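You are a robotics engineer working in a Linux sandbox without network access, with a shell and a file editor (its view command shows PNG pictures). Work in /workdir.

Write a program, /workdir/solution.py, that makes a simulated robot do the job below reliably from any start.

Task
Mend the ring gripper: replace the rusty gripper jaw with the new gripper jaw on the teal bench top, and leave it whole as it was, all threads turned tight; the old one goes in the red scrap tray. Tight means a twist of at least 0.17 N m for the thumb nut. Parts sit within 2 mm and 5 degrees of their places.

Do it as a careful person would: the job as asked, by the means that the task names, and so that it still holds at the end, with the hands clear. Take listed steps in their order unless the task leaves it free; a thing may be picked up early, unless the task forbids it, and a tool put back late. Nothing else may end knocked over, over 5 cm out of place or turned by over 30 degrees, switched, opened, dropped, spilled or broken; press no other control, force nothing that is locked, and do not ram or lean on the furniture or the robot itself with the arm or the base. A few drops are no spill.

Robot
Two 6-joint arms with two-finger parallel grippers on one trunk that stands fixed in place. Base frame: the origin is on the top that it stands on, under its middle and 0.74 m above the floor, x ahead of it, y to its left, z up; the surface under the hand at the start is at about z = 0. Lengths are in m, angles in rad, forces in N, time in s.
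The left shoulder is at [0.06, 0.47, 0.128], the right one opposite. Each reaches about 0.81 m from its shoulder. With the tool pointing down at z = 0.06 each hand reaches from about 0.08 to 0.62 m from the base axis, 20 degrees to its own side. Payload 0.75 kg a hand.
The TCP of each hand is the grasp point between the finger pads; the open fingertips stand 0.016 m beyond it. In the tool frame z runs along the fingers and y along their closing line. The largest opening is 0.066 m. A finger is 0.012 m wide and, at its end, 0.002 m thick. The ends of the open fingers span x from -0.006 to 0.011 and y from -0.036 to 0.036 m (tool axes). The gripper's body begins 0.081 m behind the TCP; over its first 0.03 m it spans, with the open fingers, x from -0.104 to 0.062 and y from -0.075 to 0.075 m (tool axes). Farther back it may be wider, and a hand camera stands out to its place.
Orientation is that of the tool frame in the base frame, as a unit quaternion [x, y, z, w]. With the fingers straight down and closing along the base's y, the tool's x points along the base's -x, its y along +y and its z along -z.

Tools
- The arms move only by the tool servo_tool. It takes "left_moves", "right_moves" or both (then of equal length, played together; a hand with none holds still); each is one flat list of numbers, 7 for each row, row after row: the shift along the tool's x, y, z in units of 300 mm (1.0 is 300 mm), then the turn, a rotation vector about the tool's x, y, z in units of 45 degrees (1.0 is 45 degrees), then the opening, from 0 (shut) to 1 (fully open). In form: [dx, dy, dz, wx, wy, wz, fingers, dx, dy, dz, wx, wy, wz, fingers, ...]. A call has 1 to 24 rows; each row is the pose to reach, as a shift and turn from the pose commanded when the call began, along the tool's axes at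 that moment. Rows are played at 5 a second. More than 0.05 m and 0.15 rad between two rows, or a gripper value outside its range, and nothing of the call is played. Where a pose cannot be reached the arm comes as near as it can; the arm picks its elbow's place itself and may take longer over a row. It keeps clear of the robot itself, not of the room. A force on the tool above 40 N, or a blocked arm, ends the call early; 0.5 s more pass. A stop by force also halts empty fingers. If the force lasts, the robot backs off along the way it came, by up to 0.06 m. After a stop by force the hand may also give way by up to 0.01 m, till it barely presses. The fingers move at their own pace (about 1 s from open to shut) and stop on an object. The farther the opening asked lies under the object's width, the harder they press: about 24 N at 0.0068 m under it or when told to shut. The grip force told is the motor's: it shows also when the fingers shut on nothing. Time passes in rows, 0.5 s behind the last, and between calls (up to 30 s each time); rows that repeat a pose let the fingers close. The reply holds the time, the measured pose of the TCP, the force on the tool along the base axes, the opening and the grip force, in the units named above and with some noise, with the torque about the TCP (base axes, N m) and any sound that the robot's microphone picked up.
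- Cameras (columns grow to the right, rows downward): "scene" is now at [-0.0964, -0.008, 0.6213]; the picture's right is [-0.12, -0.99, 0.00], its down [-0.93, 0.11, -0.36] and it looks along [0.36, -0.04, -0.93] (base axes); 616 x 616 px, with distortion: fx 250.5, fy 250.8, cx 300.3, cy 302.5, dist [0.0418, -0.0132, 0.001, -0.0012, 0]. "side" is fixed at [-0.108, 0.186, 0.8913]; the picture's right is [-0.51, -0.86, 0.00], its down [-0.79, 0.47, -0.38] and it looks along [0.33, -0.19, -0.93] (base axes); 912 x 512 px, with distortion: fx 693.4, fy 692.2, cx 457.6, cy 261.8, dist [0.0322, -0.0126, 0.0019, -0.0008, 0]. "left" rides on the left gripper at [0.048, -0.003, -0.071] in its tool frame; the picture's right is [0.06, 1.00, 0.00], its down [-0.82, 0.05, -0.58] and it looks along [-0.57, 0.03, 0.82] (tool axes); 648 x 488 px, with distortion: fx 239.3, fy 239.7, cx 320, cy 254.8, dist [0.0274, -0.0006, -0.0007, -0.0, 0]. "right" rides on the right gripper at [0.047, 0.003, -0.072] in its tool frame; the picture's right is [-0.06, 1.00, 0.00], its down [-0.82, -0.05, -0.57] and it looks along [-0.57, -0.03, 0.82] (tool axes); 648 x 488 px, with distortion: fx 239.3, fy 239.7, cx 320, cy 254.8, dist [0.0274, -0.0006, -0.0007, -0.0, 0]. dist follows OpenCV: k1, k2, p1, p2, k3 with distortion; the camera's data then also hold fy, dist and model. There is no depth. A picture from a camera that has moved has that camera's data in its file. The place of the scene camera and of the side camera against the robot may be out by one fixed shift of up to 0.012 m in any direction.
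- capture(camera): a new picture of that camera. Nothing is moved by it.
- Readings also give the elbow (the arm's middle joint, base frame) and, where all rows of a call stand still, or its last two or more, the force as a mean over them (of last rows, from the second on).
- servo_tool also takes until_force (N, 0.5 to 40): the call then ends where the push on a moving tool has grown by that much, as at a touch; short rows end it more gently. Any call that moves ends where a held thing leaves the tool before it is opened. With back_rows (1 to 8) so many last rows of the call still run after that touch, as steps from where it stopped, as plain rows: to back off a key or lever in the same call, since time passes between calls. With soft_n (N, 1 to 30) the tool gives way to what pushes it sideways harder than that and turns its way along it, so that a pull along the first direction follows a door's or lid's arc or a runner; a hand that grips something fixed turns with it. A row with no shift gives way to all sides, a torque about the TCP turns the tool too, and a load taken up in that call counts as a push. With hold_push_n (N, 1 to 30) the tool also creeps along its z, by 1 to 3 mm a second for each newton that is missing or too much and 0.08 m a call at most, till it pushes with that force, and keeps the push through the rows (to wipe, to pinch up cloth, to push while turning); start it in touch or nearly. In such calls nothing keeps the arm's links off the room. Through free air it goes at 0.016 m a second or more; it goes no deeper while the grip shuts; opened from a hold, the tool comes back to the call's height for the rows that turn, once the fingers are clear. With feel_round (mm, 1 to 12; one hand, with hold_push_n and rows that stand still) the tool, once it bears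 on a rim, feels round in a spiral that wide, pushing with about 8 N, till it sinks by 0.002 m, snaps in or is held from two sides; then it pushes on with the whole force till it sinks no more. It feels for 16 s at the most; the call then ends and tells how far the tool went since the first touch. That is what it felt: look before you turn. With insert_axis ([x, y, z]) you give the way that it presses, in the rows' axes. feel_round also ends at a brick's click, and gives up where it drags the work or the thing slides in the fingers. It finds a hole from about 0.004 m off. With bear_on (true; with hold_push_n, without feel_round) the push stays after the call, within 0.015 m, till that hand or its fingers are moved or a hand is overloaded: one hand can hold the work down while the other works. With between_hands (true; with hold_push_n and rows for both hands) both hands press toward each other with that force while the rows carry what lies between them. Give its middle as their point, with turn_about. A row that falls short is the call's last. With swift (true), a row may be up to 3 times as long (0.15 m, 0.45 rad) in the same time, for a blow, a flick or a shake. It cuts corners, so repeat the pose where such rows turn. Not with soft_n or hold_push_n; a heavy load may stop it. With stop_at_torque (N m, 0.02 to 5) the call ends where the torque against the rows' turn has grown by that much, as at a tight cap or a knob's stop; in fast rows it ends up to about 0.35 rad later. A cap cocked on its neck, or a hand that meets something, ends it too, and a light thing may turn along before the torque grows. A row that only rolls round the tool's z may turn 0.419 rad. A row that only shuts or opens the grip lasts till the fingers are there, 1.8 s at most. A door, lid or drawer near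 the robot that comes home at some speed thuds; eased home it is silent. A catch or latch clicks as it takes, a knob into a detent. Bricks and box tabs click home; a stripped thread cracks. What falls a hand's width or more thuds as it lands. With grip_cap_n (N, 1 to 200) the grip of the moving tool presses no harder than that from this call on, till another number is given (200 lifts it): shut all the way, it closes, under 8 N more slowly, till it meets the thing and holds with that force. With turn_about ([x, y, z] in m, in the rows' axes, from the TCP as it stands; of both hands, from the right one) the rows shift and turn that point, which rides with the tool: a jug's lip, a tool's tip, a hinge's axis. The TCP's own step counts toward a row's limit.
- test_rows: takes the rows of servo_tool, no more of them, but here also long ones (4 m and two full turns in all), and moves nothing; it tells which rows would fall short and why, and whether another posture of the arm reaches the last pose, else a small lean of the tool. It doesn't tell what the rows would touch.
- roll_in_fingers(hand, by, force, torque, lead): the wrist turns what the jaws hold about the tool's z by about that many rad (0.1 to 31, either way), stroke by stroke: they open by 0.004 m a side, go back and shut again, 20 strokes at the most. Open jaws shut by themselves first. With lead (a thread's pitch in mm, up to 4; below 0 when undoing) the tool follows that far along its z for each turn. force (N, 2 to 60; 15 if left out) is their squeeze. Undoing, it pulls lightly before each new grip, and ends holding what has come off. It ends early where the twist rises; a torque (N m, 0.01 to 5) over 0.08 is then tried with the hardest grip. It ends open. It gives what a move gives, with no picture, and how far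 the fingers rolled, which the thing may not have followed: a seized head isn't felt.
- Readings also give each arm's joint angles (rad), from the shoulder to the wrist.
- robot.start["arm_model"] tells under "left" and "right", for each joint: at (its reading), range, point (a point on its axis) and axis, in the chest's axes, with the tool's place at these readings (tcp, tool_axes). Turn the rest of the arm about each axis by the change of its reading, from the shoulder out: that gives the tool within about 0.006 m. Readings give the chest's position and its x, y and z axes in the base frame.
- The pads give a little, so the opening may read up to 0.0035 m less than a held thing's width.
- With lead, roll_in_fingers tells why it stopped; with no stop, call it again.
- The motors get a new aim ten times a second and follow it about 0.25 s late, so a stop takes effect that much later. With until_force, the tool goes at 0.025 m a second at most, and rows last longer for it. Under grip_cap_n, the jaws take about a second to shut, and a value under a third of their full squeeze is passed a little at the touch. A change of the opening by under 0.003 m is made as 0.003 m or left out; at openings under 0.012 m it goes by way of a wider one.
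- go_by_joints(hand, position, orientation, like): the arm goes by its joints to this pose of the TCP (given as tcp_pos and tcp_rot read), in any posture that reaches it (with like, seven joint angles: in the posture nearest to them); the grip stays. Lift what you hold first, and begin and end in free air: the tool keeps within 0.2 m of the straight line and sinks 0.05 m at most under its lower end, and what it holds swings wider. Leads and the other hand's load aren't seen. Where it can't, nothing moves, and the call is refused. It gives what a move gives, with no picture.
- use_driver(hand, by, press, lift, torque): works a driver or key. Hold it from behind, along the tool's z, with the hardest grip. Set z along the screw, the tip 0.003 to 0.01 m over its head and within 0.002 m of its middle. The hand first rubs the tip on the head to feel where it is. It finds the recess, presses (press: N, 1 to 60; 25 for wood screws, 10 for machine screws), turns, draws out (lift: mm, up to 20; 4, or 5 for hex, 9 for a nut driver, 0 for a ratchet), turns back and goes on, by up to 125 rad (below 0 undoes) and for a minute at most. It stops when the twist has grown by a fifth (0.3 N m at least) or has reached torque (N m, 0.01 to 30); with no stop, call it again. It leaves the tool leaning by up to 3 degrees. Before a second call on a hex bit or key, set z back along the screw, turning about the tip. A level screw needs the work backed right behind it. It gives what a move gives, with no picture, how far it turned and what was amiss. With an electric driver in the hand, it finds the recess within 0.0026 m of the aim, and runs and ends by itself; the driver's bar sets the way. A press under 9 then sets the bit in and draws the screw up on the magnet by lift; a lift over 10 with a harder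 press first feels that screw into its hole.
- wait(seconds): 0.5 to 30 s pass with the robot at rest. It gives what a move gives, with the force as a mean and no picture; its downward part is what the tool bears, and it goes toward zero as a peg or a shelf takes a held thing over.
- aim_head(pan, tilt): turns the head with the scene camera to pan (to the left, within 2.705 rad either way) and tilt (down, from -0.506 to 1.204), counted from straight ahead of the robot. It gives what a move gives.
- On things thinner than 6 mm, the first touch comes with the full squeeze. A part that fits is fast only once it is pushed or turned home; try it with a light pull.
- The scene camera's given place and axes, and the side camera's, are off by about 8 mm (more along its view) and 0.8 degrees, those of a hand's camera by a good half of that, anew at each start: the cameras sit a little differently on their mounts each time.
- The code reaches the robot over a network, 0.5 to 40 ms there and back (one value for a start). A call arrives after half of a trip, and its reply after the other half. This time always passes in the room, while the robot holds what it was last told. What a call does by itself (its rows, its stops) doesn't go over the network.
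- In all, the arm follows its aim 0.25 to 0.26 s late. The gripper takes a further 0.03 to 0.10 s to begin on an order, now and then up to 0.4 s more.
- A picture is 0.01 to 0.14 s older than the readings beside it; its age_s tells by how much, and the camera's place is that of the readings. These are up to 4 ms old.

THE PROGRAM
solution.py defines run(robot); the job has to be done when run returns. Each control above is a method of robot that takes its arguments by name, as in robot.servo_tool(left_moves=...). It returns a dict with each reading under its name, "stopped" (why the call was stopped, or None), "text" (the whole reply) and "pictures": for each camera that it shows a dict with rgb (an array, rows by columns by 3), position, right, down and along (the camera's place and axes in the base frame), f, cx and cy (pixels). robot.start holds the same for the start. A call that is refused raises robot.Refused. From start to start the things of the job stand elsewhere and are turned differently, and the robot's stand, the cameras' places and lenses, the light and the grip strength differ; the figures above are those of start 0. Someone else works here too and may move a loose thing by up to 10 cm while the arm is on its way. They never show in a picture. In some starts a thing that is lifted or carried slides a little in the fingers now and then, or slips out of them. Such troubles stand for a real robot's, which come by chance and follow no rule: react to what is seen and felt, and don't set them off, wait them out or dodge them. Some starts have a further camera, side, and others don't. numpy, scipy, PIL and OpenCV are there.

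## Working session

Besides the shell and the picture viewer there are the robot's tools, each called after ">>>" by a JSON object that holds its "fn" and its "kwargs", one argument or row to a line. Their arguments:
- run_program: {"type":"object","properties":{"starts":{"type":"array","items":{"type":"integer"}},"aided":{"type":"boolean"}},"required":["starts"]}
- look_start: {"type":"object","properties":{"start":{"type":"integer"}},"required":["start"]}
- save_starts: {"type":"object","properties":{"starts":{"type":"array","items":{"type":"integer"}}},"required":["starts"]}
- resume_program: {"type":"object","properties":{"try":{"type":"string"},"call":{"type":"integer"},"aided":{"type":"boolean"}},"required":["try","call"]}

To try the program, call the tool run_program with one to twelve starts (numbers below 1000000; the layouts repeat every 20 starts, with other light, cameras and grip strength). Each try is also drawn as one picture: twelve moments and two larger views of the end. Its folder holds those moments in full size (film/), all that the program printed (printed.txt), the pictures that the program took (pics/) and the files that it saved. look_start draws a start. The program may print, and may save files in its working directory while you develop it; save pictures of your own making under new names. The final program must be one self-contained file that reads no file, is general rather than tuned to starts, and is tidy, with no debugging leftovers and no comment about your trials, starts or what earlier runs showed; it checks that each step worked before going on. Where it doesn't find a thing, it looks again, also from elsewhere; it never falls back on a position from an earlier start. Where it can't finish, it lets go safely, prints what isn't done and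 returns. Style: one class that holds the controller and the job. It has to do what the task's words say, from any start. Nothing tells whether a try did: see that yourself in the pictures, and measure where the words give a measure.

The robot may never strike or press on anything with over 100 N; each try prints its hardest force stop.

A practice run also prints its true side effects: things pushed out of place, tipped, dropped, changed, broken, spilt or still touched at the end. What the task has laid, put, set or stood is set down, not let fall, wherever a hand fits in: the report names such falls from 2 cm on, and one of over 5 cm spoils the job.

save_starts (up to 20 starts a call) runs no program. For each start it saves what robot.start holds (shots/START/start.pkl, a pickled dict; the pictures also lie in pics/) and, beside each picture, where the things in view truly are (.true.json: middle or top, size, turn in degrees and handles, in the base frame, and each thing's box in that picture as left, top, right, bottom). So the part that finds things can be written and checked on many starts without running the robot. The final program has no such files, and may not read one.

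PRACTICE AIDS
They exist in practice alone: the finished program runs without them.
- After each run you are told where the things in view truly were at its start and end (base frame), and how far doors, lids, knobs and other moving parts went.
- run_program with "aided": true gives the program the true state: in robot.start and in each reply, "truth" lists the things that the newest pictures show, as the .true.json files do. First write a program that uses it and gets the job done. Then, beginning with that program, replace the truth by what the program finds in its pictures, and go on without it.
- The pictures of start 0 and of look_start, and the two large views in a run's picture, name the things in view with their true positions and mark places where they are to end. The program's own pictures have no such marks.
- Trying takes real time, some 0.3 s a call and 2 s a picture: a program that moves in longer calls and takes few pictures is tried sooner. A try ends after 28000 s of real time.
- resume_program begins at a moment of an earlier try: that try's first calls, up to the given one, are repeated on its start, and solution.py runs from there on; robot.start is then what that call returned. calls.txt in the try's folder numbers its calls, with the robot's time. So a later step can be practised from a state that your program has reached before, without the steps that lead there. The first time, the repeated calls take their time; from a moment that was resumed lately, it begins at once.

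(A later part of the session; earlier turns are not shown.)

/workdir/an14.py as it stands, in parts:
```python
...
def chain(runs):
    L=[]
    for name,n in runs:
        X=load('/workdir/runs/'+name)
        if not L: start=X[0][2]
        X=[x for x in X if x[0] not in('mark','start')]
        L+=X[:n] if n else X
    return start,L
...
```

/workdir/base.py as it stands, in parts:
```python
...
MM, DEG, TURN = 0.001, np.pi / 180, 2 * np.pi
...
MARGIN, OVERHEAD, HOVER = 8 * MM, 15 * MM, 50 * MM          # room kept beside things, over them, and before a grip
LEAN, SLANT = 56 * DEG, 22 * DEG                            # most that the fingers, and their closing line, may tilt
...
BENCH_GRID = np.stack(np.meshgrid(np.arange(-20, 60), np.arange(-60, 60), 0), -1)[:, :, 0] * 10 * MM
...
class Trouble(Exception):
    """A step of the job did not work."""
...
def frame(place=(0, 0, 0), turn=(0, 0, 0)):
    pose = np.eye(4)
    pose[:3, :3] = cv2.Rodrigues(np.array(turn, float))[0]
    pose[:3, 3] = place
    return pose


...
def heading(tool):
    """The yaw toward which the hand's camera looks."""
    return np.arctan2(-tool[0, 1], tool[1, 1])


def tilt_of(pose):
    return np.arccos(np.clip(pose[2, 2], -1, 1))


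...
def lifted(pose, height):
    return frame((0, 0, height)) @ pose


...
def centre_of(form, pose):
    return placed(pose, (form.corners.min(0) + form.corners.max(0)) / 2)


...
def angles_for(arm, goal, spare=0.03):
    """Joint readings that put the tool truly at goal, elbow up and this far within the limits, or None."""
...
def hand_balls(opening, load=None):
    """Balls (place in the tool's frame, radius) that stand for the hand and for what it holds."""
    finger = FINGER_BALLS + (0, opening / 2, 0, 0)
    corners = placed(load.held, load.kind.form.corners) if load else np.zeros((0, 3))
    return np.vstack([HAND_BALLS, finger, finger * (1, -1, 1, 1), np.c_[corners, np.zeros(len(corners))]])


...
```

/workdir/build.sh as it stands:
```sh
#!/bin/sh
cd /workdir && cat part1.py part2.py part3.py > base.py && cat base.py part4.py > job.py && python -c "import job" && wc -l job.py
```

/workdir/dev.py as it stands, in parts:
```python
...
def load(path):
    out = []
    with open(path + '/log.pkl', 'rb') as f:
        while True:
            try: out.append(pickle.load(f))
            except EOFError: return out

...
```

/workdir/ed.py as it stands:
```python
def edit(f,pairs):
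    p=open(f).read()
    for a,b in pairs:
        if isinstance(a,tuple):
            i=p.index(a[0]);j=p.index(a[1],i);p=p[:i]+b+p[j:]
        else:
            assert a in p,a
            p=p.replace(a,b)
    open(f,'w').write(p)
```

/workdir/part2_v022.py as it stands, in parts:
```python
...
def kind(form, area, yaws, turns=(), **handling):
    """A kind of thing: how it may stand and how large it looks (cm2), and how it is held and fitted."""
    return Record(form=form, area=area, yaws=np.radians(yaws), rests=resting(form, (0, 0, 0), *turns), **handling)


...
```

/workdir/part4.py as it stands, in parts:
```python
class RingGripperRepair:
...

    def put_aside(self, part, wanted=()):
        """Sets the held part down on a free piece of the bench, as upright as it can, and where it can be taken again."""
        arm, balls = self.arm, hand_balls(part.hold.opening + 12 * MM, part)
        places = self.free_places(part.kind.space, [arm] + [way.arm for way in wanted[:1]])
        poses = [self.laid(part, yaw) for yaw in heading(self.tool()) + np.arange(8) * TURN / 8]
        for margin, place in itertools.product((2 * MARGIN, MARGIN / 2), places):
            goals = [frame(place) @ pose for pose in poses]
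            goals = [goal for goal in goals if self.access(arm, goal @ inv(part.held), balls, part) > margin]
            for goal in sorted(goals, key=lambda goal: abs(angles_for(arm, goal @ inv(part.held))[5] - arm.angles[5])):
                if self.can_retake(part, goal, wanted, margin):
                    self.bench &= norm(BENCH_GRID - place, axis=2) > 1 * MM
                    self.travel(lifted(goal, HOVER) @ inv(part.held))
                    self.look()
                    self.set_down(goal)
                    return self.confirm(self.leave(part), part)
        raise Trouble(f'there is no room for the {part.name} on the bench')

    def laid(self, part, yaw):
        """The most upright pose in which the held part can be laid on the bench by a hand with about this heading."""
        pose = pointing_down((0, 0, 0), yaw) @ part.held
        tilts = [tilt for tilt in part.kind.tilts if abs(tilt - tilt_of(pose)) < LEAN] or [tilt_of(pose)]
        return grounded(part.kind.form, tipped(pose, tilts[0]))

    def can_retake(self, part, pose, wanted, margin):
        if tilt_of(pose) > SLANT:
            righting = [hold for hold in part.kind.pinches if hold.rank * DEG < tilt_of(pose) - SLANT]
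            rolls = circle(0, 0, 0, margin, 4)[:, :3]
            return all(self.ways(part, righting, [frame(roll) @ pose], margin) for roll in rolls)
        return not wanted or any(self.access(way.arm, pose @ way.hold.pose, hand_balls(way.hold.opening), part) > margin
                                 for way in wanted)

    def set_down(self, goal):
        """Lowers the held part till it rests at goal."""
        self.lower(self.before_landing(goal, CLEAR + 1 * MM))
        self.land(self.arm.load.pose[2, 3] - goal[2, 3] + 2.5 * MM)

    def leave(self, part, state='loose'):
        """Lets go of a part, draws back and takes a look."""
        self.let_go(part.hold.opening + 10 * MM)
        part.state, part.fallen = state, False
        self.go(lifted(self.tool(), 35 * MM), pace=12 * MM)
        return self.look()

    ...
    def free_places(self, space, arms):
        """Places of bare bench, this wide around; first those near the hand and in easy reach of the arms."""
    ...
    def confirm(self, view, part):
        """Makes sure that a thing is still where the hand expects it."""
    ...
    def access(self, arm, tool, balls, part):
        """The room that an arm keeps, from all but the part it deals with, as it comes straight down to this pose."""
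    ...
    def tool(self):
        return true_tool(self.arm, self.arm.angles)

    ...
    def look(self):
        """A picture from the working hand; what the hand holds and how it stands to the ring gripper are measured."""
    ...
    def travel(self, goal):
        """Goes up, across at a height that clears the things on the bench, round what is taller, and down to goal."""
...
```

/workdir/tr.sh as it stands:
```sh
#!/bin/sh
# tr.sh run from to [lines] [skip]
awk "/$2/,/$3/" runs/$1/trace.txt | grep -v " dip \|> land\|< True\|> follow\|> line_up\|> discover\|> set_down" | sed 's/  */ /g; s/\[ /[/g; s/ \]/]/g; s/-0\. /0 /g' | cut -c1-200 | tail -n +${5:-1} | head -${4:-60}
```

```bash
cd /workdir && python - <<'E'
from ed import edit
edit('part4.py',[(("    def put_aside(self, part, wanted=()):","    def laid(self, part, yaw):"),'''    def put_aside(self, part, wanted=()):
        """Sets the held part down on the bench, as upright as it can, and if possible where it can be taken again."""
        takers = [way.arm for way in wanted[:1] if tilt_of(self.laid(part, 0)) < SLANT]
        good = (goal for arms, margin in itertools.product((takers, []), (2 * MARGIN, MARGIN / 2))
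                for goal in self.resting_poses(part, arms, margin) if self.can_retake(part, goal, wanted, margin))
        goal = next(itertools.chain(good, self.resting_poses(part, [], 1 * MM)), None)
        if goal is None:
            raise Trouble(f'there is no room for the {part.name} on the bench')
        self.bench &= norm(BENCH_GRID - centre_of(part.kind.form, goal) * (1, 1, 0), axis=2) > 5 * MM
        self.travel(lifted(goal, HOVER) @ inv(part.held))
        self.look()
        self.set_down(goal)
        self.confirm(self.leave(part), part)

    def resting_poses(self, part, takers, margin):
        """Poses on free pieces of the bench to which the held part can be brought, within reach of the takers."""
        arm, balls = self.arm, hand_balls(part.hold.opening + 12 * MM, part)
        poses = [self.laid(part, yaw) for yaw in heading(self.tool()) + np.arange(8) * TURN / 8]
        for place in self.free_places(part.kind.space, [arm] + takers):
            goals = [frame(place) @ pose for pose in poses]
            goals = [goal for goal in goals if self.access(arm, goal @ inv(part.held), balls, part) > margin]
            yield from sorted(goals, key=lambda goal: abs(angles_for(arm, goal @ inv(part.held))[5] - arm.angles[5]))

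''')])
E
./build.sh; cat runs/029_start110/cks.txt; cat runs/029_start110/printed.txt | uniq -c | cut -c1-200; ./tr.sh 029_start110 "== fit the new jaw" "== False" 400 | grep -v "roll \|comes_off\|< False\|> travel\|> fit \|> bring\|> fetch" | cut -c1-190 | head -90
```

```text
1683 job.py
0 find the ring gripper
11 take off the thumb nut 1
103 take off the thumb nut 2
191 take off the thumb nut 3
279 take off the guard ring
310 take off the jaw cover
344 find the rusty jaw
346 put the rusty jaw in the tray
386 fit the new jaw
624 get the hands clear
      1 Trying to take off the jaw cover: the jaw cover slipped out of the fingers (injected)
      1 Trying to put the rusty jaw in the tray: the rusty jaw slipped out of the fingers (injected)
      1 Trying to fit the new jaw: the new jaw slipped out of the fingers (injected)
      2 Trying to fit the new jaw: the new jaw lies out of the reach of the fingers
      1 Trying to fit the new jaw: something is in the way
      1 Trying to fit the new jaw: the new jaw lies out of the reach of the fingers
      1 Trying to fit the new jaw: something is in the way
      1 Trying to fit the new jaw: the new jaw lies out of the reach of the fingers
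      1 Trying to fit the new jaw: something is in the way
      2 Trying to fit the new jaw: the new jaw lies out of the reach of the fingers
      3 Trying to fit the new jaw: something is in the way
      1 Trying to fit the new jaw: stopped in row 4 (left hand): the force on the tool passed its limit at 40 N (the readings are from after the stop); the commanded pose is now the measured one
      1 Trying to fit the new jaw: the new jaw lies out of the reach of the fingers
      1 Trying to fit the new jaw: something is in the way
      1 Not done: fit the new jaw; fit the jaw cover; fit the guard ring; screw on the thumb nut 1; screw on the thumb nut 2; screw on the thumb nut 3; check the ring gripper
 386 536.3 == fit the new jaw
 386 536.3 > find new jaw
 388 539.8 > visit [296.7 -7.1 15.]
 390 544.3 look#40 loc=True 0.77/313 corr [1.4 -0.4 0.1 -0.1 -0.1 -0.2]
 390 544.3 accept new jaw True 0.91/126 at [93.7 -39.9 0.4 0.4 0 -93.9] true-est [-0.6 -0.1 -0.4] yaw -94.0 tilt 0/0
 395 556.0 look#41 loc=True 0.77/175 corr [0.2 0.9 1. 0.4 0 0.1]
 395 556.0 accept new jaw True 0.89/127 [0.4 1.2 0.3 0.2 -0.1 -0.1] at [94.1 -38.6 0.7 0.6 0.1 -94.] true-est [-1. -1.2 -0.7] yaw -94.0 tilt 0/1
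 401 561.1 look#42 loc=True 1.00/20 corr [0.6 -0.7 -0.6 -0.2 0. -0.1]
 401 561.1 accept new jaw True 0.90/168 [0.3 -1.2 -0.3 0.2 0. 0.5] at [94.4 -39.8 0.4 0.8 0.3 -93.5] true-est [-1.3 0.1 -0.4] yaw -94.0 tilt 0/1
 405 564.5 grip rank 0 lean 0 right [1.1 0.7 1.3 0.1 1.2 2.7]
 408 567.6 look#43 loc=True 0.78/36 corr [-0.5 -0.1 -0.8 0 -0.3 0.]
 load 0.93/138x5 held [0.5 -0.4 22.7] tilt [0.8 0.2] true-est [-0.1 -0.2 0.3] yaw -94.0 tilt 0/0
 408 567.6 > insert new jaw [200.1 5.9 42.]
 412 571.4 look#44 loc=True 0.79/399 corr [-0.4 0.5 1.4 0 0.3 0.1]
 load 0.92/138x5 held [0.4 -0.5 23.1] tilt [0.6 0.7] to seat [-0.5 -1.1 42.6 0.2 0.5 0.4] true-est [0.2 0.7 -0.6] yaw -89.0 tilt 0/1
 416 574.3 look#45 loc=True 0.81/366 corr [-0.1 -0.2 -0.3 0.5 0.2 -0.]
 load 0.90/137x5 held [0.6 -0.4 22.5] tilt [0.6 0.4] to seat [1.3 -0.5 9.5 0.6 -0.2 -0.4] true-est [-0.3 0.2 -0.5] yaw -90.0 tilt 1/1
 421 577.4 look#46 loc=True 0.80/357 corr [0.1 -0.4 0.3 -0.6 -0.2 -0.1]
 load 0.94/139x5 held [0.6 -0.2 22.4] tilt [0.9 -0.] to seat [0.4 0.9 11.6 0.6 -0.5 -0.4] true-est [0.7 -0.1 -0.6] yaw -89.0 tilt 1/1
 423 578.3 look#47 loc=True 0.80/350 corr [0. 0.3 -0.8 0.4 0. -0.]
 load 0.93/138x5 held [0.5 -0.1 22.4] tilt [1. -0.2] to seat [0.4 0.6 8.4 0.7 -0.6 -0.1] true-est [-0.3 0.2 0.6] yaw -89.0 tilt 1/1
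 432 584.6 look#48 loc=True 0.82/357 corr [0.1 0.1 -1. -0.4 -0.1 -0.1]
 load 0.91/135x5 held [0.5 -0.2 22.3] tilt [1. -0.] to seat [0.2 0.8 10.9 0.8 -0.5 0.5] true-est [0.8 0. 1.1] yaw -88.0 tilt 1/1
 438 588.7 look#49 loc=True 0.83/356 corr [0. -0.2 -0.2 -0.1 0. -0.]
 load 0.87/134x5 held [0.3 -0.5 21.8] tilt [2.6 0.5] to seat [-0.2 0. 10.7 -1. 0.1 0.7] true-est [0. 0.1 1.3] yaw -88.0 tilt 1/1
 443 591.8 look#50 loc=True 0.82/356 corr [0.1 0.2 1.4 0.1 -0.1 0.1]
 load 0.93/138x5 held [0.2 -0.4 22.] tilt [3.3 0.3] to seat [0. 0.1 12.5 -1.3 -0.2 -0.1] true-est [-0.1 -0.1 -0.4] yaw -89.0 tilt 1/1
 448 594.9 look#51 loc=True 0.82/349 corr [-0.1 0 -0.3 0. 0.1 -0.]
 load 0.94/140x5 held [0.2 -0.4 22.] tilt [3.3 0.4] to seat [-0.6 0.1 8.5 -1.5 0. 0.2] true-est [0.5 -0.2 -0.5] yaw -88.0 tilt 2/2
 453 599.0 INJECT new jaw at [0.8 -24.2 53.2 -0.5 -1. -90.3]
 456 602.1 TROUBLE Trouble('the new jaw slipped out of the fingers (injected)')
 458 604.0 > find new jaw
 458 604.0 > visit [200.8 7.2 0.]
 463 613.6 look#52 loc=True 0.78/424 corr [0.3 0.3 0.4 0.2 0.1 0.2]
 463 613.6 accept new jaw True 0.72/85 [-4.8 -15.7 28.5 10.4 -171. -46.2] at [-3.9 -39.9 81.7 -117.2 103.4 33.] true-est [5.6 -2.4 7.9] yaw -89.0 tilt 14/149
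 467 626.3 look#53 loc=True 0.80/397 corr [0. -0.5 -0.4 -0.2 0 0.3]
 467 626.3 accept new jaw True 0.80/82 [3.9 13.1 -18.7 -9.7 -5.2 -6.1] at [-0.1 -26.8 63. -116.4 111.9 17.5] true-est [-1.3 -11.9 28.3] yaw -89.0 tilt 14/158
 467 626.3 TROUBLE Trouble('the new jaw lies out of the reach of the fingers')
 473 642.9 look#54 loc=True 0.81/482 corr [-0.3 0.1 1.9 0.3 0 -0.2]
 473 642.9 accept new jaw True 0.74/96 [3.4 0.9 9.9 -11. 10.6 -0.2] at [3.4 -25.9 72.9 -125.2 124.4 18.7] true-est [-0.5 -8.4 19.6] yaw -89.0 tilt 14/168
 473 642.9 TROUBLE Trouble('the new jaw lies out of the reach of the fingers')
 480 660.6 look#55 loc=True 0.80/403 corr [0 0.3 -0.5 -0.2 0 -0.]
 480 660.6 accept new jaw True 0.66/89 [-1.7 0.9 2.2 1.2 1.9 -3.2] at [1.7 -24.9 75.1 -121.4 127.8 22.] true-est [1.6 -10. 17.2] yaw -89.0 tilt 14/166
 489 669.7 TROUBLE Trouble('something is in the way')
 496 687.0 look#56 loc=True 0.82/483 corr [0.2 -0.3 -0.2 0.2 0.1 0.]
 496 687.0 accept new jaw True 0.63/71 [2.1 -0.8 0.2 0.7 -0.9 0.9] at [3.8 -25.7 75.2 -121.8 125.9 21.7] true-est [-0.8 -9.5 17.] yaw -89.0 tilt 14/165
 496 687.0 TROUBLE Trouble('the new jaw lies out of the reach of the fingers')
 503 704.9 look#57 loc=True 0.80/412 corr [0. 0.2 0.9 0. -0.1 -0.]
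 503 704.9 accept new jaw True 0.84/79 [-3.7 -2.1 -6.8 -9.5 -6.2 0.8] at [0.1 -27.8 68.4 -125.3 127.5 4.7] true-est [0.4 -3.5 24.5] yaw -89.0 tilt 14/177
 513 714.4 TROUBLE Trouble('something is in the way')
 520 731.7 look#58 loc=True 0.82/474 corr [-0.3 0. -0.7 -0.1 0.2 -0.]
 520 731.7 accept new jaw True 0.70/90 [1. 0.2 1.7 1. -0.2 2.5] at [1.1 -27.6 70.1 -127.4 124.2 5.7] true-est [-0.6 -4. 22.8] yaw -89.0 tilt 14/176
 520 731.7 TROUBLE Trouble('the new jaw lies out of the reach of the fingers')
 527 749.5 look#59 loc=True 0.82/411 corr [0.3 0.3 0.4 -0.1 -0.2 -0.]
 527 749.5 accept new jaw True 0.75/83 [-0.4 0.9 1.6 0.4 -1.5 -0.3] at [0.7 -26.7 71.8 -126.3 123.6 4.4] true-est [-0.8 -5.1 21.2] yaw -89.0 tilt 14/176
 537 759.5 TROUBLE Trouble('something is in the way')
 542 771.7 look#60 loc=True 0.72/239 corr [-1.1 -1.5 0.3 -0.2 0.1 -0.6]
 542 771.7 accept new jaw True 0.59/58 [-1.9 6. 2.6 2. -4. 2.9] at [-1.2 -20.8 74.3 -126.5 117.3 2.3] true-est [-0.5 -12. 18.5] yaw -89.0 tilt 14/172
 542 771.7 TROUBLE Trouble('the new jaw lies out of the reach of the fingers')
 546 780.1 look#61 loc=True 0.77/337 corr [0.1 -1.2 0.8 0.1 -0.1 0.1]
 546 780.1 accept new jaw True 0.87/69 [2.1 -17.1 -11.5 2.9 2.6 -1.5] at [0.9 -37.8 62.8 -124.3 118.9 7.9] true-est [-1.6 3.9 29.9] yaw -89.0 tilt 14/171
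 546 780.1 TROUBLE Trouble('the new jaw lies out of the reach of the fingers')
 551 784.6 look#62 loc=True 0.75/317 corr [0. 0.4 -0.1 0 0 0.]
 551 784.6 accept new jaw True 0.77/61 [-0.1 -1. -1. 3.9 1.3 -0.1] at [0.8 -38.8 61.8 -122.4 117.6 13.2] true-est [-1. 3.3 30.6] yaw -89.0 tilt 14/167
 561 793.5 TROUBLE Trouble('something is in the way')
 568 810.9 look#63 loc=True 0.70/287 corr [0.1 -0.2 0.7 -0.1 0.1 -0.1]
 568 810.9 accept new jaw True 0.89/71 [-0.1 10.2 1.6 3.4 -0.5 -0.7] at [0.8 -28.6 63.4 -119.6 116.3 15.9] true-est [-1.1 -8.3 28.6] yaw -89.0 tilt 14/163
 577 819.2 TROUBLE Trouble('something is in the way')
 580 821.5 look#64 loc=True 0.72/317 corr [0.4 0.1 -3.2 0.2 -0.1 -0.1]
 580 821.5 accept new jaw True 0.87/66 [-0.1 0.1 1.2 0.3 1.3 0.] at [0.7 -28.4 64.6 -119.8 116.8 17.7] true-est [-0.5 -8.5 27.4] yaw -89.0 tilt 14/163
 589 830.4 TROUBLE Trouble('something is in the way')
 595 840.0 look#65 loc=True 0.71/353 corr [-0.9 0 2.7 -0.2 0.1 0.2]
 595 840.0 accept new jaw True 0.70/64 [-0.6 -0.8 0.8 -9. -1.8 -0.1] at [0. -29.2 65.3 -124.1 120.8 6.7] true-est [-0.7 -4.1 27.4] yaw -89.0 tilt 14/172
 601 845.4 look#66 loc=True 0.64/247 corr [-0.2 0.4 -1.2 0.3 0.1 -0.4]
 601 845.4 accept new jaw True 0.83/39 [0.8 1.2 -4.4 16.1 0.9 2.6] at [0.8 -28. 61. -117.7 109.7 23.5] true-est [-0.8 -11.8 29.9] yaw -89.0 tilt 14/156
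 602 847.5 !! stopped in row 4 (left hand): the force on the tool passed its limit at 40 N (the readings are from after the stop); the commanded pose is now the measured one
 602 847.5 TROUBLE Trouble('stopped in row 4 (left hand): the force on the tool passed its limit at 40 N (the readings are from after the stop); the commanded pose is now the measured one')
 608 859.0 look#67 loc=True 0.62/291 corr [0.3 -0.2 0.7 -0.4 -0.1 0.4]
 608 859.0 accept new jaw True 0.77/74 [-0.2 -0.9 1.4 -1.1 4. -3.9] at [0.6 -28.9 62.3 -114.8 116.4 26.1] true-est [0.3 -10.5 28.7] yaw -90.0 tilt 14/157
 608 859.0 TROUBLE Trouble('the new jaw lies out of the reach of the fingers')
 613 867.6 look#68 loc=True 0.69/302 corr [0.1 0.2 0.3 0. 0.1 -0.]
 613 867.6 accept new jaw True 0.86/65 [0.1 1. -0.9 -13.4 -4.1 1.1] at [0.7 -27.9 61.4 -122.5 120.7 8.7] true-est [-1.3 -6.1 31.2] yaw -90.0 tilt 14/170
 624 877.7 TROUBLE Trouble('something is in the way')
 624 877.7 == False 238 calls 290 s
```

```bash
cd /workdir && cat ov.py | head -40; cat db.py | head -60; python ov.py 029_start110 "new jaw" 110 2 3 52 53 54 56 58 60; python - <<'E'
import pickle
n=0
with open('/workdir/runs/029_start110/log.pkl','rb') as f:
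    while True:
        try: kind,a,b,c=pickle.load(f)
        except EOFError: break
        if kind=='mark': continue
        n+=kind!='start'
        if n in(463,467): print([(t['name'],t['centre'],t['yaw'],t['tilt']) for t in b['truth'] if 'jaw' in t['name']])
E
```

```text
"""ov.py run thing half scale cols n..."""
from g2 import *
import sys
run,name,half,s,cols=sys.argv[1:6];V=views(run);ims=[]
K={'jaw':JAW,'nut':NUT,'rin':RING,'cov':COVER}
for n in sys.argv[6:]:
    v=V[int(n)];t=[t for t in v.things if t[0]==name][0];k=[K[x] for x in K if x in name][-1]
    n=int(n);tp=t[2]
    if t[1]!='held' and n+1<len(V): tp=[t for t in V[n+1].things if t[0]==name][0][2] if [t for t in V[n+1].things if t[0]==name][0][1]!='held' else tp
    im=show(v,[(k.form,SAME)],tp,centre_of(k.form,SAME)*1e3,int(half),int(s));cv2.putText(im,str(n),(5,25),0,.9,(0,255,255),2);ims.append(im)
tile(ims,int(cols))
"""discover benchmark: db.py mk runs... | db.py kind stride [v]"""
from hb import *
from dev import load
import glob,multiprocessing as mp,os
def tint(n): return 'brass' if 'nut' in n else 'orange' if 'ring' in n else 'red' if 'tray' in n else 'rust' if 'rusty' in n else 'steel'
def world(it):
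    j,v=setup(it);F=it['furniture']
    j.furniture=list(zip([MAST_FOOT,MAST_POLE,SHOULDER,SHOULDER]+[WALL]*(len(F)>5)+[LEAFLET],F))
    for t in j.things: t.tint=tint(t.name)
    return j,v
if sys.argv[1]=='mk':
    os.makedirs('/tmp/db',exist_ok=True)
    for d in sorted(sum([glob.glob(f'runs/{r}_*') for r in sys.argv[2:]],[])):
        L=load(d);centre=[np.r_[t['centre'][:2],0] for t in L[0][2]['truth'] if t['name']=='guard ring'][0];prev=None
        for kind,a,b,c in L:
            if kind=='capture': last=b
            elif kind=='mark' and a=='look':
                lost=any(t[1]=='lost' and t[2] is not None or t[1]=='lost' and 'new' in t[0] and b['things'][4][1]!='home' and b['tool'][2,3]>.11 and norm(b['tool'][:2,3]-b['fixture'][:2,3])>.06 for t in b['things'])
                if not any(t[1]=='held' for t in b['things']) and b['tool'][2,3]>.11 and (lost or b['n']%9==0):
                    pickle.dump(dict(b,picture=last['pictures'][b['hand']],truth=last.get('truth'),centre=centre,run=d[5:]),open(f'/tmp/db/{d[5:]}_{b["n"]:03d}_{"L" if lost else "n"}.pkl','wb'))
    raise SystemExit
def one(f):
    it=pickle.load(open(f,'rb'));j,v=world(it);out=[]
    sel=[t for t in j.things if sys.argv[1] in t.name and t.name not in('jaw',) and t.state in('loose','lost') and (t.name!='jaw cover' or sys.argv[1]=='cover')]
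    sel=[t for t in sel if t.state=='lost'] or sel[:1]
    for part in sel:
        old=part.pose,part.state;part.state='lost'
        if not part.kind.holes and old[1]!='lost': part.pose=None
        seen=[];acc=j.accept
        def accept(*a): seen.append([x for x in a if hasattr(x,'share')][0]);return acc(*a)
        j.accept=accept;t=time.time();ok=j.discover(v,part);j.accept=acc
        e=err(it,part) if ok else None
        vis=old[1]=='loose' and in_sight(v,centre_of(part.kind.form,old[0])[None])[0] and norm(old[0][:3,3]-v.pose[:3,3])<.26
        good=ok and e is not None and norm(e[:3])<8 and abs(e[3])<20
        col=tinted(v,part.tint)[covered(v,[(part.kind.form,part.pose)])&~v.blind].mean() if ok else 0
        out.append((os.path.basename(f)[:-4],part.name,'right' if good else 'WRONG' if ok else 'MISS' if vis else 'none',e,seen[-1].share if seen else 0,seen[-1].count if seen else 0,col,time.time()-t,part.pose))
        part.pose,part.state=old
    return out
if __name__=='__main__':
    F=sorted(glob.glob('/tmp/db/*'));k=int(sys.argv[2]);F=[f for i,f in enumerate(F) if f.endswith('L.pkl') and k<50 or i%k==0]
    R=sum(mp.Pool(2).map(one,F,1),[])
    from collections import Counter
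    print(Counter(r[2] for r in R),'mean s',round(np.mean([r[7] for r in R]),1),'colour of right',np.percentile([r[6] for r in R if r[2]=='right'],[0,5,25,50]).round(2).tolist(),'share',np.percentile([r[4] for r in R if r[2]=='right'],[0,5,25,50]).round(2).tolist())
    for r in R:
        if r[2] in('WRONG','MISS') and len(sys.argv)>3: print(r[0],r[1],r[2],r[3],f'{r[4]:.2f}/{r[5]} col {r[6]:.2f}')
[('gripper jaw', [0.2, 0.0, 0.069], -89.0, 14), ('gripper jaw', [0.222, 0.043, 0.066], 30.0, 0), ('gripper jaw', [0.178, 0.043, 0.066], 150.0, 0), ('jaw cover', [0.261, 0.258, 0.012], -45.0, 0), ('rusty gripper jaw', [0.188, -0.235, 0.011], 8.0, 90)]
[('gripper jaw', [0.2, 0.0, 0.069], -89.0, 14), ('gripper jaw', [0.222, 0.043, 0.066], 30.0, 0), ('gripper jaw', [0.178, 0.043, 0.066], 150.0, 0), ('jaw cover', [0.261, 0.258, 0.012], -45.0, 0), ('rusty gripper jaw', [0.188, -0.235, 0.011], 8.0, 90)]
```

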